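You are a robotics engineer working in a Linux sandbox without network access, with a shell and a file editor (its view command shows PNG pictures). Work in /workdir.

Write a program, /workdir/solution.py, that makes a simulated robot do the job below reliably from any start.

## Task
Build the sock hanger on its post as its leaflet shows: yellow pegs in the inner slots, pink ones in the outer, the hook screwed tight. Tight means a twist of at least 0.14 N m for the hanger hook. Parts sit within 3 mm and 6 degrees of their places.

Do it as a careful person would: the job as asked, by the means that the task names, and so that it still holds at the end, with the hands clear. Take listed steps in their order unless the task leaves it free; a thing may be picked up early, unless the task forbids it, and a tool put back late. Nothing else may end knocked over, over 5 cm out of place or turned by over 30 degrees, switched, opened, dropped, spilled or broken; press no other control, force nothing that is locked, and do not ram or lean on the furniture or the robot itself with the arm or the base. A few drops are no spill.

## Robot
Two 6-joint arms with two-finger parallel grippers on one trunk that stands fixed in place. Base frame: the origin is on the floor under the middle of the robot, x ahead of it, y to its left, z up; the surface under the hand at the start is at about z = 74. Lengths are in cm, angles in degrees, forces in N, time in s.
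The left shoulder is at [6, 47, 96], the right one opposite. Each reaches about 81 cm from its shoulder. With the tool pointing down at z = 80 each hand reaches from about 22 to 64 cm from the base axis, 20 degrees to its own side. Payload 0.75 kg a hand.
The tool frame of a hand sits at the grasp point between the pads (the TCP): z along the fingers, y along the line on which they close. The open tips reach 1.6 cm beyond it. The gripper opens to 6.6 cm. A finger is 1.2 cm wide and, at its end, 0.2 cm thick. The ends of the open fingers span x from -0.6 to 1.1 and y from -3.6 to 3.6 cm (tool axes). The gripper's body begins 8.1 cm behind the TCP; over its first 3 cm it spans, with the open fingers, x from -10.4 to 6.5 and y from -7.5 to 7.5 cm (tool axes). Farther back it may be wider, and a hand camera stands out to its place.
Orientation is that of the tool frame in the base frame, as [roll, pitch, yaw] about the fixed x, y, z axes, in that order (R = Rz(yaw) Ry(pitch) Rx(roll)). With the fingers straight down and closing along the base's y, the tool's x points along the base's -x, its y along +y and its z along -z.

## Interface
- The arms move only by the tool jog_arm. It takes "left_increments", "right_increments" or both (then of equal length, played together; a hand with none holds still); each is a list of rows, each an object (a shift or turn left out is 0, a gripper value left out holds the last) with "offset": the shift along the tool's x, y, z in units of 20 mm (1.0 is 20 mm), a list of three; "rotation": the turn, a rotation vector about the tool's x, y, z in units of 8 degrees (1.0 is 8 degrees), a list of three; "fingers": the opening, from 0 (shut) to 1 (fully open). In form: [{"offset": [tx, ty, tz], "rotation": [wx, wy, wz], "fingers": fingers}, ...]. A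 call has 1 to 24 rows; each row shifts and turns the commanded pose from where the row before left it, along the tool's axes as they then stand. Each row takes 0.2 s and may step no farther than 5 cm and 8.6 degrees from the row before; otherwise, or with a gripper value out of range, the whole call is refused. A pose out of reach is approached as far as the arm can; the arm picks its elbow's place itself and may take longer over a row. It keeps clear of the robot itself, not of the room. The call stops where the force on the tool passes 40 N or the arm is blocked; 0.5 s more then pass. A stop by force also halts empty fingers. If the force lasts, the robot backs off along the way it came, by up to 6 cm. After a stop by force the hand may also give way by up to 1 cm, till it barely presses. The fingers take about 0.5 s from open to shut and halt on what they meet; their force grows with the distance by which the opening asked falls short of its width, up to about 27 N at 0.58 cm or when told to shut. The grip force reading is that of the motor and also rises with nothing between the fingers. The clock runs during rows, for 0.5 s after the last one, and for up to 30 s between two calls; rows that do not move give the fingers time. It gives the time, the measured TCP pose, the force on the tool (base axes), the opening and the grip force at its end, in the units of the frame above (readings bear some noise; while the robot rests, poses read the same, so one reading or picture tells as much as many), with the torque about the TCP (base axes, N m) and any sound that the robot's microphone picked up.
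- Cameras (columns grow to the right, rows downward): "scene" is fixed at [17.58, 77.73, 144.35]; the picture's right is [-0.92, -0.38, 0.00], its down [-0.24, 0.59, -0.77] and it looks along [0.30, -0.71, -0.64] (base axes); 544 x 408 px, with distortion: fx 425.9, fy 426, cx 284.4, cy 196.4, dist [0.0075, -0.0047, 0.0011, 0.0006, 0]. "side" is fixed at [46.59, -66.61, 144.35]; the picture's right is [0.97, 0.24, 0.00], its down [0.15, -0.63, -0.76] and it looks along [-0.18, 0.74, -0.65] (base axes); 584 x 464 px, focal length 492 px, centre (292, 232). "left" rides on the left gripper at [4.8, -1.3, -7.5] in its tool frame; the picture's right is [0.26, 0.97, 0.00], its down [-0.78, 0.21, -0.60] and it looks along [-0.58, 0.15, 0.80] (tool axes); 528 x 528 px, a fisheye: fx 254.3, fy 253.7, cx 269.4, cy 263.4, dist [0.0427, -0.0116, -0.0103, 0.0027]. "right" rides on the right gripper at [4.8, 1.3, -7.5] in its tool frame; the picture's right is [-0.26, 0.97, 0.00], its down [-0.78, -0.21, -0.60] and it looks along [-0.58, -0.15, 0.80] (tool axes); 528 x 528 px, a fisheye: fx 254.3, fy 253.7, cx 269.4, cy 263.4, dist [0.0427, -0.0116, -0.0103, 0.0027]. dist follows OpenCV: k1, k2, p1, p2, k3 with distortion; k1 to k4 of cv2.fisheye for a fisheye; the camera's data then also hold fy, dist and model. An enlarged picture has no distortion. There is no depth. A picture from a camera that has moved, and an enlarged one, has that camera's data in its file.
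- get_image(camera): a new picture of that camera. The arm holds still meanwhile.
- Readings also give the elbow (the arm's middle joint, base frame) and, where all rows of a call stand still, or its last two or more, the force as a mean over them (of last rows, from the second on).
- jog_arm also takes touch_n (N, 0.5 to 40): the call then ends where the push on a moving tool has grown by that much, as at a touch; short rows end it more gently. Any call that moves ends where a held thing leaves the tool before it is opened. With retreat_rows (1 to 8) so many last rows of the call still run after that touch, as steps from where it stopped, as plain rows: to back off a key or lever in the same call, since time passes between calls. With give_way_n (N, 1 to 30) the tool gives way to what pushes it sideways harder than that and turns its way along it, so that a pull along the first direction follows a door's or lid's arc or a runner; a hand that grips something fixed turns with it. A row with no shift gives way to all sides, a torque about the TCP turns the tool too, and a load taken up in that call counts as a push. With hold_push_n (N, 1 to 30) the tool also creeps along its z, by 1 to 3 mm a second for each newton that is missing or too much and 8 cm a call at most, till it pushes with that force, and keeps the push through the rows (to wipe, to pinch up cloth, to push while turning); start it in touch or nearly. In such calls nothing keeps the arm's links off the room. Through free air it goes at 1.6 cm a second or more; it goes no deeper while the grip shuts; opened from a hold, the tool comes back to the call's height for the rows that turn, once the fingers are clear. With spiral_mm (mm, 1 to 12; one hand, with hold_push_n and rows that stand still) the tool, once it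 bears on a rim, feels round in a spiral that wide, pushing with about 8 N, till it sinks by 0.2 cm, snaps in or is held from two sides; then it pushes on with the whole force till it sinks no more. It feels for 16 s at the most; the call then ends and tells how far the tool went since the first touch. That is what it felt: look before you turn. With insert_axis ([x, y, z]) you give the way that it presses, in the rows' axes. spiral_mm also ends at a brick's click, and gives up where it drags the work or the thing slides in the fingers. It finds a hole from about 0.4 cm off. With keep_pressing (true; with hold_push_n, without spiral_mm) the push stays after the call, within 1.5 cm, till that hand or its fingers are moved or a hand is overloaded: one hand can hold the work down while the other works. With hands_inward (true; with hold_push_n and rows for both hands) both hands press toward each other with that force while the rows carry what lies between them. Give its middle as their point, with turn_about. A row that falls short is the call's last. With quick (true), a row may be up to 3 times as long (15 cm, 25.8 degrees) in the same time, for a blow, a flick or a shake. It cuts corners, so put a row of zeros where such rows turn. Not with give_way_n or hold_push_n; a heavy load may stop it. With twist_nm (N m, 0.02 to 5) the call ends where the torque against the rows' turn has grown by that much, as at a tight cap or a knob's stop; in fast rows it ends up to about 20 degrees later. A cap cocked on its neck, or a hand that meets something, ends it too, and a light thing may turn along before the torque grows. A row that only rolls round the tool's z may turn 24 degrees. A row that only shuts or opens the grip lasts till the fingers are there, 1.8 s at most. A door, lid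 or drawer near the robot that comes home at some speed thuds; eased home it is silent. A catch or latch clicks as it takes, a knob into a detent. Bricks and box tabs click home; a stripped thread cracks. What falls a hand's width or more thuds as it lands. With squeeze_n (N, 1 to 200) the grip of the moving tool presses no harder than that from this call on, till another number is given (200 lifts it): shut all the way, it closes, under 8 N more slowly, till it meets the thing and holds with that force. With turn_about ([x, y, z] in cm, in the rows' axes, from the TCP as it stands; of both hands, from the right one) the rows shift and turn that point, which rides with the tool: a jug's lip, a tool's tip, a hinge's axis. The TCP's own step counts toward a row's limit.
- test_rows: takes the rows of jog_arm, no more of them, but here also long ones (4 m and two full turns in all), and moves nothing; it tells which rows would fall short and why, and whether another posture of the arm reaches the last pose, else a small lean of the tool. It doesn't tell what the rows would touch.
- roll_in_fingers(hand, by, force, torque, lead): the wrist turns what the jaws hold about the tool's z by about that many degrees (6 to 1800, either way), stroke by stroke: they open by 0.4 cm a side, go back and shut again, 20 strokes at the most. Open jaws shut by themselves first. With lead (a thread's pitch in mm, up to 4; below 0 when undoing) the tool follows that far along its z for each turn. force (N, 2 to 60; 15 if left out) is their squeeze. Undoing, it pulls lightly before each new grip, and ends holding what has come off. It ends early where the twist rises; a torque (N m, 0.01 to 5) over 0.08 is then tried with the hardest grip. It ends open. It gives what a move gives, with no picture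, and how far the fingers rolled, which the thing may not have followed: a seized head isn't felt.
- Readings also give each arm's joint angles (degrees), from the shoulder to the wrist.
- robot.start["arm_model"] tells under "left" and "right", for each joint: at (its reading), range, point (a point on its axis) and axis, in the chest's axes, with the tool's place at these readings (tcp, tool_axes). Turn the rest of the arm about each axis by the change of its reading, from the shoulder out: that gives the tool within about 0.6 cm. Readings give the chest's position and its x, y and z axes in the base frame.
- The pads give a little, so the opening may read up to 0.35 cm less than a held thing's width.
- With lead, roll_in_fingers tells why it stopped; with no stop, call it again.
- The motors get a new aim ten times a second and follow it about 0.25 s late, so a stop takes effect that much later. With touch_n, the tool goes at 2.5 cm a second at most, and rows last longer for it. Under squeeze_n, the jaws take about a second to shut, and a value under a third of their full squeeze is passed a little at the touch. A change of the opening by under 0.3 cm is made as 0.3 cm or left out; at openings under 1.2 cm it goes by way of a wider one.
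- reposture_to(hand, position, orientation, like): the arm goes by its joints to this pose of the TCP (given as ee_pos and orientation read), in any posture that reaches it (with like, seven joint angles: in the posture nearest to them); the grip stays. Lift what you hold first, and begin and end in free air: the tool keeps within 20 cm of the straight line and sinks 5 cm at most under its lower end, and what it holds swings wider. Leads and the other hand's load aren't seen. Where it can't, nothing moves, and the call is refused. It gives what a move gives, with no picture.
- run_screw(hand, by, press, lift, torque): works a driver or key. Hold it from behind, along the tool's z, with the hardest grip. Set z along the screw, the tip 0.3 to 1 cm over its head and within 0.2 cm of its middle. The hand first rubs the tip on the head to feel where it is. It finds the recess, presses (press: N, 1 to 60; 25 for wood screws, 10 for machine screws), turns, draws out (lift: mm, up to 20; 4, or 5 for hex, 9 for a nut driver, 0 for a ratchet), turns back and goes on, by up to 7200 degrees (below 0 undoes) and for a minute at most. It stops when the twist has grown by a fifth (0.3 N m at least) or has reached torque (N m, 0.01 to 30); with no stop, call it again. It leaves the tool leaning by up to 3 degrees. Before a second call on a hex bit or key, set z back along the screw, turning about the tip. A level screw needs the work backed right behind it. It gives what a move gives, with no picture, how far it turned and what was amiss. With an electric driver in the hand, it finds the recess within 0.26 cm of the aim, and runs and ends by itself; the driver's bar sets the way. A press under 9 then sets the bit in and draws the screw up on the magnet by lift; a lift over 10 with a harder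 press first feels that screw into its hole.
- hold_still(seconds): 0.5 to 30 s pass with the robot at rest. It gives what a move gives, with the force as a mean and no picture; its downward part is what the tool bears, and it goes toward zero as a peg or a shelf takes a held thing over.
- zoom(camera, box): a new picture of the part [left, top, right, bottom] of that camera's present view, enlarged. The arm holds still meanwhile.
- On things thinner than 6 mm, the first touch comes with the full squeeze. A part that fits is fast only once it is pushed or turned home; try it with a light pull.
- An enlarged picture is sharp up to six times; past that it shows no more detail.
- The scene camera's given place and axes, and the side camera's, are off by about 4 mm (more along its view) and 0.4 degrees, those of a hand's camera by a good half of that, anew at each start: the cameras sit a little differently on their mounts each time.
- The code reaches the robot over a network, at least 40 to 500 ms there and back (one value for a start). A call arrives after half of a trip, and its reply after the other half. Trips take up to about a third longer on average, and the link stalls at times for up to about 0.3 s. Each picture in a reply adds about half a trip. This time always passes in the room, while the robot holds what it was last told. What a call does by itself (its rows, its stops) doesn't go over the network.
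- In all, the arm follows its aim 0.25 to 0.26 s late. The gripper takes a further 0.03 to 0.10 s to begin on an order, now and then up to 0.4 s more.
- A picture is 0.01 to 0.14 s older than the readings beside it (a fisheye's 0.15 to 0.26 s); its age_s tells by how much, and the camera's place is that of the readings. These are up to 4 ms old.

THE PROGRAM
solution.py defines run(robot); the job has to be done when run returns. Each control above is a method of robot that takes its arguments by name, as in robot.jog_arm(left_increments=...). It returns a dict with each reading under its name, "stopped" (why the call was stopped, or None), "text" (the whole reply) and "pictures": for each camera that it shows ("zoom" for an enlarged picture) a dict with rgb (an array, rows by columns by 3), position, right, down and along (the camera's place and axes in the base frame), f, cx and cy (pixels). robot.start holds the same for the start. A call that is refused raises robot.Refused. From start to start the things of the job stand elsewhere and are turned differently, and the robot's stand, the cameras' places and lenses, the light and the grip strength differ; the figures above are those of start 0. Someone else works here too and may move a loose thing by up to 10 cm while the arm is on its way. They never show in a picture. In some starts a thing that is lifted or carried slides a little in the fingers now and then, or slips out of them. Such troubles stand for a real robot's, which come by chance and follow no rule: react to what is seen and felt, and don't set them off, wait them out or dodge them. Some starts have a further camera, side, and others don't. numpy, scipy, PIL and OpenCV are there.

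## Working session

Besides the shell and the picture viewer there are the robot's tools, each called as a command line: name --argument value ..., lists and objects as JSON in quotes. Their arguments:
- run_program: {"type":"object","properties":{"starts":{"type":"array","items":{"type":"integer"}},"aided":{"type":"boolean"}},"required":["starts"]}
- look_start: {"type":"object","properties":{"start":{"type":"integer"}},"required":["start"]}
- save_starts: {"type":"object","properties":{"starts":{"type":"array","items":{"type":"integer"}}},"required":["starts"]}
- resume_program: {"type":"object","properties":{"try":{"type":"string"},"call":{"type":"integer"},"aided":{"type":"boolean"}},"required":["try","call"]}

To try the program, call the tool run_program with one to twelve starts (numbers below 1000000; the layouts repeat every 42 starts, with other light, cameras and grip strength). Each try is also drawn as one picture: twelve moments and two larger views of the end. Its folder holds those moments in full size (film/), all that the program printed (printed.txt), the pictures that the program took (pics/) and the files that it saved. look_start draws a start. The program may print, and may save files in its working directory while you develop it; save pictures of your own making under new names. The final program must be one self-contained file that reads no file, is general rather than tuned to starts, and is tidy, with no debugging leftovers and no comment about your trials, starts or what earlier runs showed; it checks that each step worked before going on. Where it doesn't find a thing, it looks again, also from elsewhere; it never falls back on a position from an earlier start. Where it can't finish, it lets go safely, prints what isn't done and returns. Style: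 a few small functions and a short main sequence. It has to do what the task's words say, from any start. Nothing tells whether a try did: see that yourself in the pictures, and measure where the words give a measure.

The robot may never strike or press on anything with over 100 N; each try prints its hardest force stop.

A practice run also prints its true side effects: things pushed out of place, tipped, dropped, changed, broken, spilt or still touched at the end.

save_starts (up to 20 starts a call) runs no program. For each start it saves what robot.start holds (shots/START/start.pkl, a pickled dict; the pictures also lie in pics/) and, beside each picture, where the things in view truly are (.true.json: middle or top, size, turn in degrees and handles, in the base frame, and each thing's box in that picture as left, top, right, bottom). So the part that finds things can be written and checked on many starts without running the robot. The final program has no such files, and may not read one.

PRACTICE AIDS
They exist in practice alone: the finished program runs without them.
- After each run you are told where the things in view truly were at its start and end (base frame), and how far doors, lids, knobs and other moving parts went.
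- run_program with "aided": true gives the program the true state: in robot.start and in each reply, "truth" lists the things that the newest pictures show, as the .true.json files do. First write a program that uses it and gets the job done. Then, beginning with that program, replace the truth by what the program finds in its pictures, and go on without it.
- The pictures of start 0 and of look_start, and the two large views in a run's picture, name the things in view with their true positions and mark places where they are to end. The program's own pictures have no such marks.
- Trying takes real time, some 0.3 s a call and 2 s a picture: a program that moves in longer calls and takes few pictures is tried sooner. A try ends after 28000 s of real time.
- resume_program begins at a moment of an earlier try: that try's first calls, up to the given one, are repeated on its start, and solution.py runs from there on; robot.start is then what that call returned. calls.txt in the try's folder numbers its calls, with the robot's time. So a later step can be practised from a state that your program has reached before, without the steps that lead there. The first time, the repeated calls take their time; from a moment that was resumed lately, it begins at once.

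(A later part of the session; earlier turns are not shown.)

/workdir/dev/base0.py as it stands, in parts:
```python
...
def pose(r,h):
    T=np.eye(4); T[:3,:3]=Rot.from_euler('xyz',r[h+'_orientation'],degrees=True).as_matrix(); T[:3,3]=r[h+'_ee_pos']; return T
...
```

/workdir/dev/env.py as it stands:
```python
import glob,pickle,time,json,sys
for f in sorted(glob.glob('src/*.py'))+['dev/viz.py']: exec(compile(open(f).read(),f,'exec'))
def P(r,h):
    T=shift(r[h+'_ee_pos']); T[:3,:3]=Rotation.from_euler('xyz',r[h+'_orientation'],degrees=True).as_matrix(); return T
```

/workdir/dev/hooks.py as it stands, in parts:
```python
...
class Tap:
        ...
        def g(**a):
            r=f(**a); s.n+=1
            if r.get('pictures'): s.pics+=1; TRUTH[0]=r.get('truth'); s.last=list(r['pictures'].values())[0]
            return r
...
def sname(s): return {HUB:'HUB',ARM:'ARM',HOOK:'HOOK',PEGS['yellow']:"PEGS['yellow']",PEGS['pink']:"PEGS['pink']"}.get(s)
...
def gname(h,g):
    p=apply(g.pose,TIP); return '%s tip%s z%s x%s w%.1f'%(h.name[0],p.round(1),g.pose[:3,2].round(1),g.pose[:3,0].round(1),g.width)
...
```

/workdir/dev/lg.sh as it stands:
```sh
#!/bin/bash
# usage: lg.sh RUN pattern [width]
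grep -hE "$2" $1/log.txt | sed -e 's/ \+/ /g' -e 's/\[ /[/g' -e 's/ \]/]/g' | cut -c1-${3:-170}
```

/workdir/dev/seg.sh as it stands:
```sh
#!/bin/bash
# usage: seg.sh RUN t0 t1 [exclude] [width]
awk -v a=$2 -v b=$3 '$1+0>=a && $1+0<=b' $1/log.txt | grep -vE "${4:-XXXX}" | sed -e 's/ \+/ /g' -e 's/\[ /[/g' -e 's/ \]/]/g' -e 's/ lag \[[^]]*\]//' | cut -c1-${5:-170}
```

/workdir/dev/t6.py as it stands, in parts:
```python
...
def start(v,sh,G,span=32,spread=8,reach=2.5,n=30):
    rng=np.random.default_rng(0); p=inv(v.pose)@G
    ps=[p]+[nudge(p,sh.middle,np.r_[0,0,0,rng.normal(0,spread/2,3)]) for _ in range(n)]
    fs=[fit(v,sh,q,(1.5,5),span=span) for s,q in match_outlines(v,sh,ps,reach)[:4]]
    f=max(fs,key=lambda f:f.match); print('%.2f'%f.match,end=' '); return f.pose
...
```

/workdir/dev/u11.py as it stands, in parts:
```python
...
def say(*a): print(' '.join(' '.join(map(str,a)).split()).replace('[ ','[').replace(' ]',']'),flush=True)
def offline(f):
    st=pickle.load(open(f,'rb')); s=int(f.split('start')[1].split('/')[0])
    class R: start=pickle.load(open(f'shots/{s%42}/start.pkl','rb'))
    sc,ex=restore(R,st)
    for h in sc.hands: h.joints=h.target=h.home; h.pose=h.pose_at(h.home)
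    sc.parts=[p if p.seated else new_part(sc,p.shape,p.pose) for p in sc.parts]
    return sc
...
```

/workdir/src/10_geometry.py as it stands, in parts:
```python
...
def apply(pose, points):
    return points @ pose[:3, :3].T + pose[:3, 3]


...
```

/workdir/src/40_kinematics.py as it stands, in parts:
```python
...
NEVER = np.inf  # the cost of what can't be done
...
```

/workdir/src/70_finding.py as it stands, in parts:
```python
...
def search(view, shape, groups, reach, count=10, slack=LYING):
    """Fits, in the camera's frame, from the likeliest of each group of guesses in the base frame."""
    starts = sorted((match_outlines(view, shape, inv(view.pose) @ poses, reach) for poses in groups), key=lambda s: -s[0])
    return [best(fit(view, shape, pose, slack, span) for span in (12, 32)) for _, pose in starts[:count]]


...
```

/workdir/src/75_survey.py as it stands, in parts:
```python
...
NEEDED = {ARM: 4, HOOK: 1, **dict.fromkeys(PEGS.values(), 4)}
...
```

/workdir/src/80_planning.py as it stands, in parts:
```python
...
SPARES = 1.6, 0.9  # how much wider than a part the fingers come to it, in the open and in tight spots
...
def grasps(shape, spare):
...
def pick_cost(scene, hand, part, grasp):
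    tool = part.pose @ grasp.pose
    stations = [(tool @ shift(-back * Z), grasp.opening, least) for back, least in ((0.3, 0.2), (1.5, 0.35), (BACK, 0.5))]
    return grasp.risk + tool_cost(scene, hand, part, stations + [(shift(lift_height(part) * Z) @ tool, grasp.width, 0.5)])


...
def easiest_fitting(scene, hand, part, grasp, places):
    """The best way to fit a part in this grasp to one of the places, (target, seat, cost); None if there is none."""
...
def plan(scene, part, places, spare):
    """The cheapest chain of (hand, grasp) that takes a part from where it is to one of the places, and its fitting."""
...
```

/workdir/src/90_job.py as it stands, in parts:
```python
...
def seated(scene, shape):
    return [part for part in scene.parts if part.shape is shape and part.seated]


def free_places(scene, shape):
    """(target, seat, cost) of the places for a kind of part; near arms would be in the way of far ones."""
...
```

run_program --starts '[1,4,6,7,9]' --aided true

```text
start 1: the program crashed; ended at 535 s after 279 calls; force stops 0; side effects: none; picture: runs/033_start1/film.png
truly, at the start (base frame, cm): hanger arm middle [56.5, 20.1, 75.5], turned -54.0 degrees; hanger arm middle [60.1, 42.0, 75.5], turned -94.0 degrees; hanger arm middle [39.9, 50.0, 76.4], turned -106.0 degrees; hanger arm middle [34.3, 18.3, 75.5], turned -128.0 degrees; yellow peg middle [52.7, -10.0, 79.0], turned -90.0 degrees; yellow peg middle [52.7, -20.0, 79.0], turned -90.0 degrees; yellow peg middle [44.7, -25.0, 79.0], turned -90.0 degrees; yellow peg middle [44.7, -15.0, 79.0], turned -90.0 degrees; pink peg middle [52.7, -15.0, 79.0], turned -90.0 degrees; pink peg middle [52.7, -25.0, 79.0], turned -90.0 degrees; pink peg middle [44.7,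 -10.0, 79.0], turned -90.0 degrees; pink peg middle [44.7, -20.0, 79.0], turned -90.0 degrees; hanger hook middle [30.3, -12.9, 77.5], turned 114.0 degrees; hanger hub middle [45.2, 11.0, 83.4], turned -45.0 degrees; sock hanger board middle [45.7, 11.0, 77.8], turned -90.0 degrees
truly, at the end (base frame, cm): hanger arm middle [51.0, 5.1, 83.5], turned -45.0 degrees; hanger arm middle [39.6, 5.1, 83.8], turned -135.0 degrees; hanger arm middle [39.9, 50.0, 76.4], turned -106.0 degrees; hanger arm middle [51.1, 16.7, 83.8], turned 45.0 degrees; yellow peg middle [52.7, -10.0, 79.0], turned -90.0 degrees; yellow peg middle [52.7, -20.0, 79.0], turned -90.0 degrees; yellow peg middle [44.7, -25.0, 79.0], turned -90.0 degrees; yellow peg middle [44.7, -15.0, 79.0], turned -90.0 degrees; pink peg middle [52.7, -15.0, 79.0], turned -90.0 degrees; pink peg middle [52.7, -25.0, 79.0], turned -90.0 degrees; pink peg middle [44.7, -10.0, 79.0], turned -90.0 degrees; pink peg middle [44.7, -20.0, 79.0], turned -90.0 degrees; hanger hook middle [34.3, -8.3, 80.0], turned -120.0 degrees; hanger hub middle [45.3, 10.9, 83.4], turned -45.0 degrees
EXC Trouble('no arm can be brought to its place') Traceback (most recent call last):
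  File "<frozen runpy>", line 203, in _run_module_as_main
  File "<frozen runpy>", line 88, in _run_code
  File "solution.py", line 1693, in run
    finally: print(report(scene),'cpu %.0f real %.0f'%(time.process_time(),time.time()-t0)); dump()
                   ^^^^^^
NameError: name 'report' is not defined. Did you mean: 'repr'?

start 4: the program crashed; ended at 1296 s after 711 calls; force stops 0; side effects: none; picture: runs/033_start4/film.png
truly, at the start (base frame, cm): hanger arm middle [35.1, 31.4, 76.0], turned 113.0 degrees; hanger arm middle [52.7, 32.2, 75.8], turned 121.0 degrees; hanger arm middle [52.6, 13.8, 75.5], turned -179.0 degrees; hanger arm middle [41.8, 19.3, 76.1], turned -90.0 degrees; yellow peg middle [52.7, -25.0, 79.0], turned -90.0 degrees; yellow peg middle [52.7, -35.0, 79.0], turned -90.0 degrees; yellow peg middle [44.7, -40.0, 79.0], turned -90.0 degrees; yellow peg middle [44.7, -30.0, 79.0], turned -90.0 degrees; pink peg middle [52.7, -30.0, 79.0], turned -90.0 degrees; pink peg middle [52.7, -40.0, 79.0], turned -90.0 degrees; pink peg middle [44.7, -25.0, 79.0], turned -90.0 degrees; pink peg middle [44.7, -35.0, 79.0], turned -90.0 degrees; hanger hook middle [37.4, -30.7, 77.5], turned 46.0 degrees; hanger hub middle [45.2, -4.0, 83.4], turned -45.0 degrees; sock hanger board middle [45.7, -4.0, 77.8], turned -90.0 degrees
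truly, at the end (base frame, cm): hanger arm middle [50.7, 1.9, 84.0], turned 46.0 degrees; hanger arm middle [39.4, -10.0, 84.0], turned -134.0 degrees; hanger arm middle [39.1, 1.5, 84.0], turned 137.0 degrees; hanger arm middle [50.8, -9.9, 84.0], turned -46.0 degrees; yellow peg middle [39.6, -9.8, 83.2], turned 46.0 degrees; yellow peg middle [39.4, 1.3, 83.2], turned -43.0 degrees; yellow peg middle [44.4, -40.1, 79.0], turned -90.0 degrees; yellow peg middle [50.5, -9.6, 83.2], turned -45.0 degrees; pink peg middle [52.4, -30.1, 79.0], turned -90.0 degrees; pink peg middle [52.4, -40.1, 79.0], turned -90.0 degrees; pink peg middle [44.4, -25.1, 79.0], turned -90.0 degrees; pink peg middle [44.4, -35.1, 79.0], turned -90.0 degrees; hanger hook middle [45.0, -4.1, 90.6], turned 154.0 degrees; hanger hub middle [45.0, -4.1, 83.4], turned -43.0 degrees; sock hanger board middle [45.5, -4.1, 77.8], turned -90.0 degrees
EXC Trouble('no yellow peg can be brought to its place') Traceback (most recent call last):
  File "<frozen runpy>", line 203, in _run_module_as_main
  File "<frozen runpy>", line 88, in _run_code
  File "solution.py", line 1693, in run
    finally: print(report(scene),'cpu %.0f real %.0f'%(time.process_time(),time.time()-t0)); dump()
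                   ^^^^^^
NameError: name 'report' is not defined. Did you mean: 'repr'?

start 6: the program crashed; ended at 630 s after 340 calls; force stops 0; side effects: none; picture: runs/033_start6/film.png
truly, at the start (base frame, cm): hanger arm middle [57.0, 37.5, 75.8], turned 64.0 degrees; hanger arm middle [34.7, 40.6, 75.4], turned 178.0 degrees; hanger arm middle [53.6, 8.4, 75.5], turned -93.0 degrees; hanger arm middle [36.8, 30.2, 76.0], turned 5.0 degrees; yellow peg middle [52.7, -20.0, 79.0], turned -90.0 degrees; yellow peg middle [52.7, -30.0, 79.0], turned -90.0 degrees; yellow peg middle [44.7, -35.0, 79.0], turned -90.0 degrees; yellow peg middle [44.7, -25.0, 79.0], turned -90.0 degrees; pink peg middle [52.7, -25.0, 79.0], turned -90.0 degrees; pink peg middle [52.7, -35.0, 79.0], turned -90.0 degrees; pink peg middle [44.7, -20.0, 79.0], turned -90.0 degrees; pink peg middle [44.7, -30.0, 79.0], turned -90.0 degrees; hanger hook middle [31.7, -22.0, 77.5], turned 90.0 degrees; hanger hub middle [45.2, 1.0, 83.4], turned -45.0 degrees; sock hanger board middle [45.7, 1.0, 77.8], turned -90.0 degrees
truly, at the end (base frame, cm): hanger arm middle [39.6, 6.9, 83.9], turned 135.0 degrees; hanger arm middle [34.7, 40.6, 75.4], turned 177.0 degrees; hanger arm middle [51.2, -4.7, 83.8], turned -45.0 degrees; hanger arm middle [51.2, 6.9, 83.4], turned 45.0 degrees; yellow peg middle [52.7, -20.0, 79.0], turned -90.0 degrees; yellow peg middle [52.7, -30.0, 79.0], turned -90.0 degrees; yellow peg middle [44.7, -35.0, 79.0], turned -90.0 degrees; yellow peg middle [44.7, -25.0, 79.0], turned -90.0 degrees; pink peg middle [52.7, -25.0, 79.0], turned -90.0 degrees; pink peg middle [52.7, -35.0, 79.0], turned -90.0 degrees; pink peg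 middle [44.7, -20.0, 79.0], turned -90.0 degrees; pink peg middle [44.7, -30.0, 79.0], turned -90.0 degrees; hanger hook middle [34.4, -19.1, 80.0], turned 140.0 degrees; hanger hub middle [45.4, 1.1, 83.4], turned -45.0 degrees
EXC Trouble('no arm can be brought to its place') Traceback (most recent call last):
  File "<frozen runpy>", line 203, in _run_module_as_main
  File "<frozen runpy>", line 88, in _run_code
  File "solution.py", line 1693, in run
    finally: print(report(scene),'cpu %.0f real %.0f'%(time.process_time(),time.time()-t0)); dump()
                   ^^^^^^
NameError: name 'report' is not defined. Did you mean: 'repr'?

start 7: the program crashed; ended at 1802 s after 1133 calls; force stops 0; side effects: none; picture: runs/033_start7/film.png
truly, at the start (base frame, cm): hanger arm middle [60.5, 24.3, 76.7], turned 94.0 degrees; hanger arm middle [52.8, 30.7, 76.8], turned -111.0 degrees; hanger arm middle [47.1, 16.3, 75.5], turned 134.0 degrees; hanger arm middle [39.6, 23.6, 76.4], turned -177.0 degrees; yellow peg middle [57.7, -20.0, 79.0], turned -90.0 degrees; yellow peg middle [57.7, -30.0, 79.0], turned -90.0 degrees; yellow peg middle [49.7, -35.0, 79.0], turned -90.0 degrees; yellow peg middle [49.7, -25.0, 79.0], turned -90.0 degrees; pink peg middle [57.7, -25.0, 79.0], turned -90.0 degrees; pink peg middle [57.7, -35.0, 79.0], turned -90.0 degrees; pink peg middle [49.7, -20.0, 79.0], turned -90.0 degrees; pink peg middle [49.7, -30.0, 79.0], turned -90.0 degrees; hanger hook middle [39.3, -23.3, 77.5], turned -2.0 degrees; hanger hub middle [50.2, 1.0, 83.4], turned -45.0 degrees; new impeller middle [58.9, -77.0, 75.2], turned -90.0 degrees; sock hanger board middle [50.7, 1.0, 77.8], turned -90.0 degrees
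truly, at the end (base frame, cm): hanger arm middle [43.7, -5.2, 84.0], turned -134.0 degrees; hanger arm middle [55.2, -5.1, 84.0], turned -45.0 degrees; hanger arm middle [43.3, 6.1, 84.0], turned 139.0 degrees; hanger arm middle [55.1, 6.5, 84.0], turned 46.0 degrees; yellow peg middle [43.6, 5.8, 83.2], turned -45.0 degrees; yellow peg middle [55.0, -4.7, 83.2], turned -44.0 degrees; yellow peg middle [54.9, 6.4, 83.2], turned 46.0 degrees; yellow peg middle [43.9, -4.8, 83.2], turned -134.0 degrees; pink peg middle [58.8, -8.6, 83.2], turned -45.0 degrees; pink peg middle [56.3, -35.4, 79.0], turned -91.0 degrees; pink peg middle [40.1, -8.8, 83.2], turned 44.0 degrees; pink peg middle [39.5, 9.3, 83.2], turned -42.0 degrees; hanger hook middle [49.4, 0.7, 90.6], turned -38.0 degrees; new impeller middle [58.9, -77.0, 75.2], turned -90.0 degrees
EXC Trouble('no pink peg can be brought to its place') Traceback (most recent call last):
  File "<frozen runpy>", line 203, in _run_module_as_main
  File "<frozen runpy>", line 88, in _run_code
  File "solution.py", line 1693, in run
    finally: print(report(scene),'cpu %.0f real %.0f'%(time.process_time(),time.time()-t0)); dump()
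                   ^^^^^^
NameError: name 'report' is not defined. Did you mean: 'repr'?

start 9: the program crashed; ended at 1012 s after 600 calls; force stops 0; side effects: none; picture: runs/033_start9/film.png
truly, at the start (base frame, cm): hanger arm middle [67.3, 46.1, 75.0], turned -174.0 degrees; hanger arm middle [34.8, 23.8, 75.1], turned -129.0 degrees; hanger arm middle [45.9, 41.0, 76.8], turned -105.0 degrees; hanger arm middle [53.6, 25.1, 75.5], turned 45.0 degrees; yellow peg middle [57.7, -10.0, 79.0], turned -90.0 degrees; yellow peg middle [57.7, -20.0, 79.0], turned -90.0 degrees; yellow peg middle [49.7, -25.0, 79.0], turned -90.0 degrees; yellow peg middle [49.7, -15.0, 79.0], turned -90.0 degrees; pink peg middle [57.7, -15.0, 79.0], turned -90.0 degrees; pink peg middle [57.7, -25.0, 79.0], turned -90.0 degrees; pink peg middle [49.7, -10.0, 79.0], turned -90.0 degrees; pink peg middle [49.7, -20.0, 79.0], turned -90.0 degrees; hanger hook middle [42.6, -14.1, 77.5], turned 164.0 degrees; hanger hub middle [50.2, 11.0, 83.4], turned -45.0 degrees; sock hanger board middle [50.7, 11.0, 77.8], turned -90.0 degrees
truly, at the end (base frame, cm): hanger arm middle [44.1, 5.2, 84.0], turned -136.0 degrees; hanger arm middle [55.6, 5.0, 84.0], turned -46.0 degrees; hanger arm middle [44.2, 16.8, 84.0], turned 134.0 degrees; hanger arm middle [55.8, 16.6, 84.0], turned 44.0 degrees; yellow peg middle [44.2, 5.5, 83.2], turned -136.0 degrees; yellow peg middle [55.6, 16.4, 83.2], turned 44.0 degrees; yellow peg middle [49.2, -25.1, 79.0], turned -90.0 degrees; yellow peg middle [44.5, 16.5, 83.2], turned -46.0 degrees; pink peg middle [57.2, -15.1, 79.0], turned -90.0 degrees; pink peg middle [57.2, -25.1, 79.0], turned -90.0 degrees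; pink peg middle [49.3, -10.1, 79.0], turned -90.0 degrees; pink peg middle [49.2, -20.1, 79.0], turned -90.0 degrees; hanger hook middle [49.9, 10.9, 90.6], turned -180.0 degrees; hanger hub middle [49.9, 10.9, 83.4], turned -46.0 degrees; sock hanger board middle [50.4, 10.9, 77.8], turned -90.0 degrees
EXC Trouble('no yellow peg can be brought to its place') Traceback (most recent call last):
  File "<frozen runpy>", line 203, in _run_module_as_main
  File "<frozen runpy>", line 88, in _run_code
  File "solution.py", line 1693, in run
    finally: print(report(scene),'cpu %.0f real %.0f'%(time.process_time(),time.time()-t0)); dump()
                   ^^^^^^
NameError: name 'report' is not defined. Did you mean: 'repr'?
```

```bash
cd /workdir && ls runs | tail -6 && cat >> dev/hooks.py <<'E'
def report(scene): return ''.join(str(len(seated(scene,s))) for s in NEEDED)
E
cat > dev/st.py <<'E'
# compact story of runs
import re,sys,glob
for r in sys.argv[1:]:
  for f in sorted(glob.glob(r+'/log.txt'),key=lambda f:int(re.search(r'start(\d+)',f)[1])):
    out=[]; last=None
    for l in open(f):
        m=re.match(r'\s*([\d.]+) STEP (\w+) (.*)',l)
        if not m:
            if re.match(r'\w*(Error|Refused)',l): out.append('!!'+l.strip()[:80])
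            continue
        t,k,rest=m.groups(); t=int(float(t))
        if 'TROUBLE' in rest:
            msg='[%d %s:%s]'%(t,k,rest[8:].replace('the ','')[:34])
            if rest==last and k=='choose': continue
            out.append(msg); last=rest
        elif k=='choose': cur=rest.split()[0].replace("PEGS['",'')[0].upper(); last=None
        elif k=='pick_up': out.append(' '+cur)
        elif k=='hand_over': out.append('>')
        elif k=='enter': out.append('+' if 'True' in rest else '-')
        elif k=='inspect': v=rest.split()[0]; out.append('(None)' if v=='None' else '(%.1f)'%float(v) if abs(float(v))>0.35 else '')
        elif k=='stroke': out.append('T' if 'True' in rest else 's')
        elif k=='put_down': out.append('v')
        elif k=='FLIPPED': out.append('F')
        elif k=='missing': out.append(rest.strip('[]'))
    print(f.split('/')[1],''.join(out),'t=%d'%t)
E
python dev/st.py 'runs/033*'
```

```text
032_start7
033_start1
033_start4
033_start6
033_start7
033_start9
033_start1 FFF[187 pick_up:hook isn't where it was] H>v A+ A+ A+[446 choose:no arm can be brought to its place]F[468 pick_up:arm lies otherwise than was though][468 choose:no arm can be brought to its place]FFFFF t=535
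033_start4 [226 pick_up:fingers missed hook] H[264 hand_over:right hand finds no free way][264 hand_over:right hand finds no free way]>>v A+ A+ A>+[601 pick_up:arm isn't where it was][621 pick_up:arm isn't where it was] A>>>+ H+(0.4)ssssssT Y+ Y+ Y+[1213 choose:no yellow peg can be brought to it] t=1295
033_start6 F Hv A+ A>v[347 insert:arm isn't made out in fingers] A>>+ A+[544 choose:no arm can be brought to its place] t=629
033_start7 [202 pick_up:hook isn't where it was] Hv A+ A>+ A>+ A+ H+(0.4)ssssssT Y+ Y+ Y+ Y>+ P+ P+ P+[1276 pick_up:pink peg isn't where it was][1329 choose:no pink peg can be brought to its ] t=1801
033_start9  Hv A+ A+ A+ A+ H+(0.4)ssssssT[705 pick_up:yellow peg isn't where it was][740 pick_up:fingers missed yellow peg] Y+ Y+ Y>+[944 choose:no yellow peg can be brought to it] t=1011
```

```bash
cd /workdir && dev/lg.sh runs/033_start7 "STEP|IDENT|locate" 190 | awk '$1>1255 && $1<1500' | head -30; echo; dev/lg.sh runs/033_start9 "STEP|IDENT|locate" 190 | awk '$1>685 && $1<770' | head -30
```

```text
1256.3 locate PEGS['pink'] n 15 m 0.72 s 0.84 mid [39.46 7.86 87.9] moved [0.03 -0.06 -0.01] [0.6 -0.4 -0.4] 
1256.3 locate ARM n 15 m 0.75 s 0.62 mid [44.09 5.46 83.82] moved [-0.22 -0.31 0.16] [3.9 -4.1 5.9] 
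1261.5 locate PEGS['pink'] n 15 m 0.76 s 0.74 mid [39.93 8.54 87.61] moved [0.08 -0.02 -0.09] [0.3 0.3 -0.5] 
1261.5 locate ARM n 15 m 0.74 s 0.66 mid [44.05 5.59 83.6] moved [-0.04 0.13 -0.22] [-0.5 -2.9 5.5] 
1261.5 STEP enter True cpu 6.2
1264.2 locate PEGS['pink'] n 15 m 0.66 s 0.71 mid [40.14 8.83 86.15] moved [0. -0.08 -0.01] [-0. 0.2 -0.2] 
1264.2 locate ARM n 15 m 0.75 s 0.63 mid [44.13 5.65 83.64] moved [0.08 0.06 0.04] [-0.5 -2.2 5.2] 
1264.2 STEP push None cpu 0.8
1268.9 locate ARM n 15 m 0.76 s 0.59 mid [44.41 5.91 83.53] moved [0.28 0.26 -0.11] [0. -1.9 3.4] 
1268.9 STEP inspect 0.1493113962750181 cpu 1.3
1268.9 STEP insert None cpu 9.3
1268.9 STEP truth [('pink peg', [39.5, 9.3, 83.2], 0)]
1268.9 STEP choose PEGS['pink'] [58.3 -35.6 78.9] | r tip[0. 0.1 0.3] z[0. 0.3 -1.] x[0. -1. -0.3] w2.2 > l tip[0. -0.1 -2.6] z[0. -0.9 -0.5] x[0. -0.5 0.9] w1.5 | cost 3.2 seat [60.5 9.7 82
1276.0 locate PEGS['pink'] n 27 m 0.57 s 0.97 mid [56.8 -35.8 79.15] moved [-1.48 -0.23 0.22] [-0.3 -0.8 -1.5] REJECTED
1276.0 STEP pick_up TROUBLE the pink peg isn't where it was
1280.3 IDENT 287 PEGS['pink'] m 0.73 s 0.85 [56.26 -35.94 84.17] tilt 161 NONE true (array([-0.04, -0.54, 5.17]), 0) cpu 0.6
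1283.6 IDENT 289 PEGS['pink'] m 0.46 s 0.85 [57.04 -35.5 78.49] tilt 0 NONE true (array([0.74, -0.1 , -0.51]), 0) cpu 0.4
1287.0 IDENT 291 PEGS['pink'] m 0.52 s 0.88 [57.04 -36.2 78.32] tilt 0 NONE true (array([0.74, -0.8 , -0.68]), 0) cpu 0.4
1329.9 STEP survey None cpu 9.5
1329.9 STEP recover None cpu 9.5
1329.9 STEP choose TROUBLE no pink peg can be brought to its place
1368.4 IDENT 308 PEGS['pink'] m 0.47 s 0.86 [56.97 -36.09 78.4] tilt 0 NONE true (array([0.67, -0.69, -0.6]), 0) cpu 0.4
1402.3 IDENT 315 PEGS['pink'] m 0.50 s 0.57 [57.45 -31.59 76.26] tilt 95 NONE true (array([1.15, 3.81, -2.74]), 0) cpu 0.4
1406.1 STEP survey None cpu 10.0
1406.1 STEP recover None cpu 10.0
1406.1 STEP choose TROUBLE no pink peg can be brought to its place
1445.5 IDENT 323 PEGS['pink'] m 0.52 s 0.88 [57.01 -36.08 78.43] tilt 0 NONE true (array([0.71, -0.68, -0.57]), 0) cpu 0.5
1465.4 IDENT 328 PEGS['pink'] m 0.46 s 0.72 [57.63 -35.81 78.21] tilt 1 NONE true (array([1.33, -0.41, -0.79]), 0) cpu 0.4
1481.5 IDENT 332 PEGS['pink'] m 0.46 s 0.79 [57.15 -35.32 78.29] tilt 0 NONE true (array([0.85, 0.08, -0.71]), 0) cpu 0.3
1481.5 STEP survey None cpu 10.7

 692.6 STEP stroke True cpu 0.6
 692.6 STEP screw None cpu 4.0
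 692.6 STEP choose PEGS['yellow'] [58.8 -9.6 78.5] | r tip[0.1 0. 0.4] z[0.5 0. -0.9] x[0.9 0. 0.5] w1.4 | cost 5.1 seat [45. 5.9 83.2] entry [0. 1. 0.] cpu 4.5
 705.1 locate PEGS['yellow'] n 27 m 0.63 s 0.33 mid [59.71 -9.85 78.01] moved [0.88 -0.21 -0.52] [0.8 -1.7 -4.3] REJECTED
 705.1 STEP pick_up TROUBLE the yellow peg isn't where it was
 714.2 IDENT 139 PEGS['yellow'] m 0.84 s 0.47 [58.32 -9.34 78.56] tilt 1 OK true (array([0.62, 0.66, -0.44]), 0) cpu 2.7
 714.2 STEP survey None cpu 3.6
 714.2 STEP recover None cpu 3.6
 714.2 STEP choose PEGS['yellow'] [58.3 -9.3 79.] | r tip[-0.4 0. 0.2] z[-0.7 0. -0.7] x[0.7 0. -0.7] w1.4 | cost 0.8 seat [45. 5.9 83.2] entry [-0. -1. -0.] cpu 4.5
 726.4 locate PEGS['yellow'] n 15 m 0.74 s 0.41 mid [58.19 -9.36 78.98] moved [-0.15 -0.05 -0.01] [0.2 -0.4 0.1] 
 732.0 locate PEGS['yellow'] n 15 m 0.70 s 0.42 mid [58.21 -9.16 79.] moved [0.02 0.2 0.02] [-0.1 0.3 0.3] 
 740.0 STEP pick_up TROUBLE the fingers missed the yellow peg
 745.0 IDENT 143 PEGS['yellow'] m 0.84 s 0.28 [58.52 -9.18 78.06] tilt 1 OK true (array([0.82, 0.82, -0.94]), 0) cpu 5.0
 745.0 STEP survey None cpu 5.9
 745.0 STEP recover None cpu 5.9
 745.0 STEP choose PEGS['yellow'] [58.6 -9.1 79.] | r tip[-0. 0. 0.6] z[-0.7 0. -0.7] x[0.7 0. -0.7] w1.4 | cost 0.7 seat [45. 5.9 83.2] entry [-0. -1. -0.] cpu 4.0
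 759.1 locate PEGS['yellow'] n 27 m 0.72 s 0.36 mid [58.22 -9.18 78.89] moved [-0.33 -0.05 -0.09] [-2.7 -0.8 -1.3] 
 766.7 locate PEGS['yellow'] n 15 m 0.70 s 0.41 mid [58.19 -9.45 79.01] moved [-0.03 -0.26 0.11] [0.4 0. 0.2] 
```

```bash
cd /workdir && cat > dev/u21.py <<'E'
__name__='x'; exec(open('dev/u11.py').read())
def last_state(run): return max(glob.glob(run+'/state_*.pkl'),key=lambda f:int(f.split('_')[-1][:-4]))
for r in sys.argv[1:]:
    sc=offline(last_state('runs/'+r)); shape=next(s for s in NEEDED if len(seated(sc,s))<NEEDED[s]); places=free_places(sc,shape)
    print(r,sname(shape),'hub',sc.hub.pose[:3,3],'places',[apply(t.pose@s,shape.middle).round(0) for t,s,_ in places][:4])
    for p in sc.parts:
        if p.shape is shape and not p.seated:
            say(' part',apply(p.pose,shape.middle).round(1),'x',p.pose[:3,0].round(2),'z',p.pose[:3,2].round(2))
            for sp in SPARES:
                G=grasps(shape,sp)
                picks=[(h,g) for h in sc.hands for g in G if pick_cost(sc,h,p,g)<NEVER]
                ends=[(h,g) for h in sc.hands for g in G if g.awkward<NEVER and easiest_fitting(sc,h,p,g,places)]
                say('  spare',sp,'picks',[sum(a is h for a,_ in picks) for h in sc.hands],'ends',[sum(a is h for a,_ in ends) for h in sc.hands],'plan',bool(plan(sc,p,places,sp)))
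            for hg in picks[:4]: say('     pick',gname(*hg))
            for hg in ends[:4]: say('     end',gname(*hg))
E
python dev/u21.py 033_start1 033_start6 033_start4 033_start9 033_start7
```

```text
033_start1 ARM hub [45.63 10.72 84.78] places [array([40., 17., 84.])]
part [40.2 50.2 77.] x [-0.29 -0.96 -0.05] z [0.01 0.05 -1.]
spare 1.6 picks [173, 0] ends [8, 0] plan False
spare 0.9 picks [173, 0] ends [7, 0] plan False
pick l tip[2.1 0.3 -0.9] z[0. 0.7 0.7] x[0. -0.7 0.7] w1.6
pick l tip[2.1 0.3 -0.9] z[0. 0.7 0.7] x[0. 0.7 -0.7] w1.6
pick l tip[2.1 0.2 -0.8] z[0. 0.5 0.9] x[0. -0.9 0.5] w1.6
pick l tip[2.1 0.2 -0.8] z[0. 0.5 0.9] x[0. 0.9 -0.5] w1.6
end l tip[2.6 0. 0.2] z[0. 0. -1.] x[1. 0. 0.] w2.2
end l tip[2.6 0. 0.3] z[-0.3 0. -1.] x[1. 0. -0.3] w2.2
end l tip[2.6 0. 0.4] z[-0.5 0. -0.9] x[0.9 0. -0.5] w2.2
end l tip[3.4 0. 0.3] z[0.3 0. -1.] x[1. 0. 0.3] w2.2
033_start6 ARM hub [45.37  0.71 84.44] places [array([40., -5., 84.])]
part [34.7 40.5 75.5] x [-0.99 0.04 -0.15] z [-0.15 0.01 0.99]
spare 1.6 picks [147, 0] ends [0, 11] plan False
spare 0.9 picks [151, 0] ends [0, 8] plan False
pick l tip[3. 0. 0.3] z[0.9 0. -0.5] x[0.5 0. 0.9] w2.2
pick l tip[2.5 0. 0.6] z[0.9 0. -0.5] x[0.5 0. 0.9] w2.2
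pick l tip[3. 0. 0.1] z[0.7 0. -0.7] x[0.7 0. 0.7] w2.2
pick l tip[2.5 0. 0.6] z[0.7 0. -0.7] x[0.7 0. 0.7] w2.2
end r tip[2.6 0. 0.3] z[-0.3 0. -1.] x[1. 0. -0.3] w2.2
end r tip[2.6 0. 0.4] z[-0.5 0. -0.9] x[-0.9 0. 0.5] w2.2
end r tip[2.6 0. 0.4] z[-0.5 0. -0.9] x[0.9 0. -0.5] w2.2
end r tip[2.7 0. 0.6] z[-0.9 0. -0.5] x[-0.5 0. 0.9] w2.2
033_start4 PEGS['yellow'] hub [45.2  -4.51 84.56] places [array([51.,  1., 83.]), array([51.,  1., 83.])]
part [44.4 -40.6 79.1] x [-0. -1. 0.] z [0. 0. 1.]
spare 1.6 picks [0, 28] ends [12, 0] plan False
spare 0.9 picks [0, 22] ends [12, 0] plan False
pick r tip[0. 0. 0.6] z[0.7 0. -0.7] x[-0.7 0. -0.7] w1.4
pick r tip[0.1 0. 0.4] z[0.5 0. -0.9] x[-0.9 0. -0.5] w1.4
pick r tip[0.1 0. 0.4] z[0.5 0. -0.9] x[0.9 0. 0.5] w1.4
pick r tip[0.1 0. 0.3] z[0.3 0. -1.] x[-1. 0. -0.3] w1.4
end l tip[0. -0.4 0.2] z[0. -0.7 -0.7] x[0. 0.7 -0.7] w2.2
end l tip[0. -0. 0.6] z[0. -0.7 -0.7] x[0. 0.7 -0.7] w2.2
end l tip[0. -0.3 0.] z[0. -0.5 -0.9] x[0. 0.9 -0.5] w2.2
end l tip[0. -0.1 0.4] z[0. -0.5 -0.9] x[0. 0.9 -0.5] w2.2
033_start9 PEGS['yellow'] hub [50.43 11.5  84.48] places [array([56.,  6., 83.]), array([56.,  6., 83.])]
part [50.4 -24.6 79.] x [-0.01 1. 0.] z [0. 0. 1.]
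spare 1.6 picks [0, 45] ends [0, 0] plan False
spare 0.9 picks [0, 28] ends [0, 0] plan False
pick r tip[-0.1 0. 0.6] z[1. 0. -0.3] x[-0.3 0. -1.] w1.4
pick r tip[-0.1 0. 0.6] z[0.9 0. -0.5] x[-0.5 0. -0.9] w1.4
pick r tip[-0.1 0. 0.6] z[0.9 0. -0.5] x[0.5 0. 0.9] w1.4
pick r tip[0. 0. 0.6] z[0.7 0. -0.7] x[-0.7 0. -0.7] w1.4
033_start7 PEGS['pink'] hub [51.02  0.61 84.38] places [array([60., 10., 83.]), array([60., 10., 83.])]
part [58.3 -35.6 78.9] x [-0.01 -1. 0.] z [0. 0. 1.]
spare 1.6 picks [0, 24] ends [70, 0] plan True
spare 0.9 picks [0, 24] ends [70, 0] plan True
pick r tip[0.1 0. 0.4] z[0.5 0. -0.9] x[-0.9 0. -0.5] w1.4
pick r tip[0.1 0. 0.4] z[0.5 0. -0.9] x[0.9 0. 0.5] w1.4
pick r tip[0.1 0. 0.3] z[0.3 0. -1.] x[-1. 0. -0.3] w1.4
pick r tip[0.1 0. 0.3] z[0.3 0. -1.] x[1. 0. 0.3] w1.4
end l tip[0. -0.4 0.6] z[0. -1. -0.] x[0. 0. -1.] w2.2
end l tip[0. 0.1 0.6] z[0. -1. -0.] x[0. 0. -1.] w2.2
end l tip[0. -0.4 0.6] z[0. -1. -0.] x[0. -0. 1.] w2.2
end l tip[0. 0.1 0.6] z[0. -1. -0.] x[0. -0. 1.] w2.2
```

```bash
cd /workdir && dev/seg.sh runs/033_start9 726 741 "LOOK|TEXT" 150; echo; dev/lg.sh runs/033_start4 "STEP|IDENT|locate" 230 | awk '$1>195 && $1<345' | grep -v "None cpu"; dev/seg.sh runs/033_start4 215 227 "LOOK|TEXT|locate" 150
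```

```text
 726.4 r 12 q [20. 53. 54. 48. 64. -89.] p [58.61 -13.3 86.65] err [0.22 0.06 0.25] F [-0.4, 0.2, 0.7] [-0.08, -0.01, 0.02] w 2.95 
 726.4 locate PEGS['yellow'] n 15 m 0.74 s 0.41 mid [58.19 -9.36 78.98] moved [-0.15 -0.05 -0.01] [0.2 -0.4 0.1] 
 728.5 r 6 q [23. 57. 51. 49. 62. -89.] p [58.41 -10.8 84.2] err [0.23 0.14 0.28] F [-5.9, -2.4, 1.4] [-0.1, 0.04, 0.11] w 2.95 
 729.7 r 3 q [23. 57. 51. 49. 61. -89.] p [58.54 -10.79 84.12] err [0.36 0.15 0.21] F [0.7, 0.6, -0.2] [0.0, 0.02, 0.04] w 2.95 
 730.9 r 3 q [23. 57. 53. 49. 61. -89.] p [58.12 -10.98 83.33] err [-0.06 -0.04 -0.58] F [5.4, 2.2, -1.0] [-0.06, 0.03, 0.07] w 2.95 
 732.0 r 3 q [23. 57. 53. 49. 61. -89.] p [58.02 -11.02 83.27] err [-0.16 -0.07 -0.65] F [-0.4, 0.5, -1.4] [0.04, -0.05, -0.1] w 2.95 
 732.0 locate PEGS['yellow'] n 15 m 0.70 s 0.42 mid [58.21 -9.16 79.] moved [0.02 0.2 0.02] [-0.1 0.3 0.3] 
 733.7 r 4 q [24. 58. 49. 48. 62. -87.] p [58.1 -9.71 83.35] err [-0.11 -0.04 0.47] F [-5.8, -2.8, 0.7] [-0.01, -0.03, -0.06] w 2.95 
 734.9 r 3 q [24. 59. 48. 48. 62. -87.] p [58.18 -9.59 82.87] err [-0.03 0.09 -0.] F [-7.7, -2.7, 1.5] [0.0, -0.09, -0.03] w 2.95 
 735.9 r 1 q [24. 59. 48. 48. 62. -87.] p [58.17 -9.57 82.87] err [-0.04 0.1 -0.01] F [-5.1, -3.7, 1.4] [0.02, 0.06, 0.17] w 2.38 
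 736.6 r 1 q [24. 59. 48. 48. 62. -87.] p [58.17 -9.57 82.88] err [0. 0. 0.01] F [-4.6, -2.9, 1.2] [0.09, -0.1, -0.09] w 2.38 
 738.0 r 1 q [24. 59. 48. 48. 62. -87.] p [58.16 -9.57 82.86] err [-0.01 0. -0.] F [0.4, -0.3, -1.0] [-0.04, -0.06, 0.01] w 2.99 
 740.0 r 7 q [21. 53. 54. 48. 65. -89.] p [58.17 -13.04 86.17] err [-0.09 0.05 -0.25] F [9.0, 3.0, -1.6] [0.03, -0.05, -0.13] w 2.99 
 740.0 STEP pick_up TROUBLE the fingers missed the yellow peg

 197.8 locate HOOK n 27 m 0.70 s 1.00 mid [37.08 -31.06 77.59] moved [0.14 0.15 0.05] [-8.5 -8.5 -0.1] 
 215.6 locate HOOK n 15 m 0.69 s 1.00 mid [37.07 -31.06 77.58] moved [-0.01 -0. -0.] [-0.1 -0.2 0.] 
 226.8 STEP pick_up TROUBLE the fingers missed the hook
 231.9 IDENT 49 HOOK m 0.73 s 0.68 [40.73 -33.8 76.] tilt 105 OK true (array([-0.27, -0.6 , -0.5]), 105) cpu 13.1
 231.9 STEP choose HOOK [40.7 -33.8 76.7] | r tip[-0.2 -0.3 1.6] z[-0.5 -0.8 -0.3] x[0.1 0.2 -1.] w2.7 > l tip[-2. -0.7 0.3] z[-0.3 1. 0.] x[-1. -0.3 0.] w0.6 > r tip[0.2 0. 9.] z[0.3 0. -1.] x[-1. 0. -0.3] w0.8 | cost 0.1 seat [3
 254.8 locate HOOK n 15 m 0.81 s 0.92 mid [40.71 -33.55 76.48] moved [-0.02 0.25 -0.21] [3.4 10.1 -2.9] 
 259.7 locate HOOK n 15 m 0.80 s 0.91 mid [40.69 -33.58 76.52] moved [-0.02 -0.03 0.04] [-0. 2.6 -0.8] 
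 264.9 locate HOOK n 15 m 0.80 s 0.81 mid [40.78 -33.7 80.56] moved [0.14 -0.1 -0.12] [0.3 0.5 -0.] 
 264.9 STEP choose HOOK [40.7 -33.7 80.5] | r tip[-0.1 -0.2 1.6] z[-0.5 -0.8 -0.3] x[0.1 0.2 -1.] w2.7 > l tip[0.4 -2.1 0.3] z[1. 0.3 0.] x[0.3 -1. 0.] w0.6 > r tip[-0.2 0. 9.] z[-0.3 0. -1.] x[1. 0. -0.3] w0.8 | cost 0.1 seat [34
 264.9 STEP hand_over TROUBLE the right hand finds no free way
 264.9 STEP choose HOOK [40.6 -33.8 80.6] | r tip[-0.1 -0.2 1.6] z[-0.5 -0.8 -0.3] x[0.1 0.2 -1.] w2.7 > l tip[-2. -0.7 0.3] z[-0.3 1. 0.] x[-1. -0.3 0.] w0.6 > r tip[-0.2 0. 9.] z[-0.3 0. -1.] x[1. 0. -0.3] w0.8 | cost 0.1 seat [
 264.9 STEP hand_over TROUBLE the right hand finds no free way
 264.9 STEP choose HOOK [40.5 -33.8 80.7] | r tip[-0.1 -0.2 1.6] z[-0.5 -0.8 -0.3] x[0.1 0.2 -1.] w2.7 > l tip[-0.7 -2. 0.3] z[1. -0.3 0.] x[-0.3 -1. 0.] w0.6 > r tip[0.2 0. 9.] z[0.3 0. -1.] x[-1. 0. -0.3] w0.8 | cost 0.1 seat [3
 304.8 locate HOOK n 15 m 0.64 s 0.87 mid [34.23 15.59 91.65] moved [0.1 0.09 -0.02] [-1.3 -0.4 -0.8] 
 310.7 locate HOOK n 15 m 0.80 s 0.83 mid [34.24 15.8 91.48] moved [0.09 0.25 -0.12] [-0.5 0.4 0.] 
 314.3 locate HOOK n 15 m 0.76 s 0.46 mid [34.17 15.79 91.49] moved [-0.06 -0.01 0.01] [-0.1 0.1 0.1] 
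 329.6 locate HOOK n 15 m 0.79 s 0.36 mid [34.13 15.86 91.45] moved [0.03 0.04 -0.18] [0.2 -0.4 0.4] 
 329.6 STEP choose HOOK [34.1 15.9 91.4] | l tip[-0.7 -1.8 0.3] z[1. -0.3 0.] x[-0.3 -1. -0.] w0.6 > r tip[0.2 0. 9.] z[0.3 0. -1.] x[-1. 0. -0.3] w0.8 | cost 0.1 seat [34. -28.3 80.] entry [0. 1. 0.] cpu 3.8
 341.5 locate HOOK n 15 m 0.78 s 0.37 mid [42.55 -14.21 92.24] moved [0.07 0.04 0.05] [-0.1 -0.6 0.4] 
 215.6 r 3 q [53. 46. 101. -42. 89. 49.] p [34.72 -31.08 78.8] err [0.14 -0.07 0.08] F [2.6, 1.6, 4.2] [0.53, 0.0, -0.15] w 4.28 
 217.6 r 4 q [53. 46. 102. -43. 87. 49.] p [34.95 -31.1 78.6] err [0.13 1.25 0.52] F [0.5, 9.3, 15.7] [1.69, 0.43, -0.16] w 4.28 
 218.8 r 3 q [53. 46. 102. -43. 87. 50.] p [34.88 -31.16 78.54] err [0.07 1.19 0.46] F [0.4, 13.6, 21.0] [2.61, 0.56, -0.17] w 4.28 
 220.1 r 3 q [53. 46. 102. -43. 87. 50.] p [34.87 -31.18 78.53] err [0.06 1.17 0.45] F [0.0, 15.2, 26.2] [3.1, 0.64, -0.36] w 4.28 
 221.5 r 3 q [53. 46. 102. -43. 87. 50.] p [34.87 -31.21 78.52] err [0.06 1.14 0.44] F [1.8, 21.9, 32.8] [3.86, 0.87, -0.48] w 4.28 
 223.0 r 1 q [53. 46. 102. -43. 87. 50.] p [34.88 -31.26 78.55] err [0.07 1.09 0.47] F [1.8, 19.6, 34.1] [3.95, 0.81, -0.63] w 0.0 
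 223.8 r 1 q [53. 46. 102. -43. 87. 49.] p [34.91 -31.48 78.58] err [0.03 -0.22 0.03] F [0.0, 8.4, 10.8] [1.16, 0.29, -0.07] w 0.0 
 224.8 r 1 q [53. 46. 102. -43. 87. 49.] p [34.92 -31.48 78.57] err [0.04 -0.22 0.02] F [0.5, 9.0, 10.0] [1.35, 0.34, -0.06] w 4.29 
 226.8 r 7 q [55. 46. 97. -39. 94. 45.] p [33.83 -29.17 79.98] err [-0.13 -2.08 -0.76] F [-0.6, -2.2, 1.6] [0.06, -0.04, 0.05] w 4.29 
 226.8 STEP pick_up TROUBLE the fingers missed the hook
```

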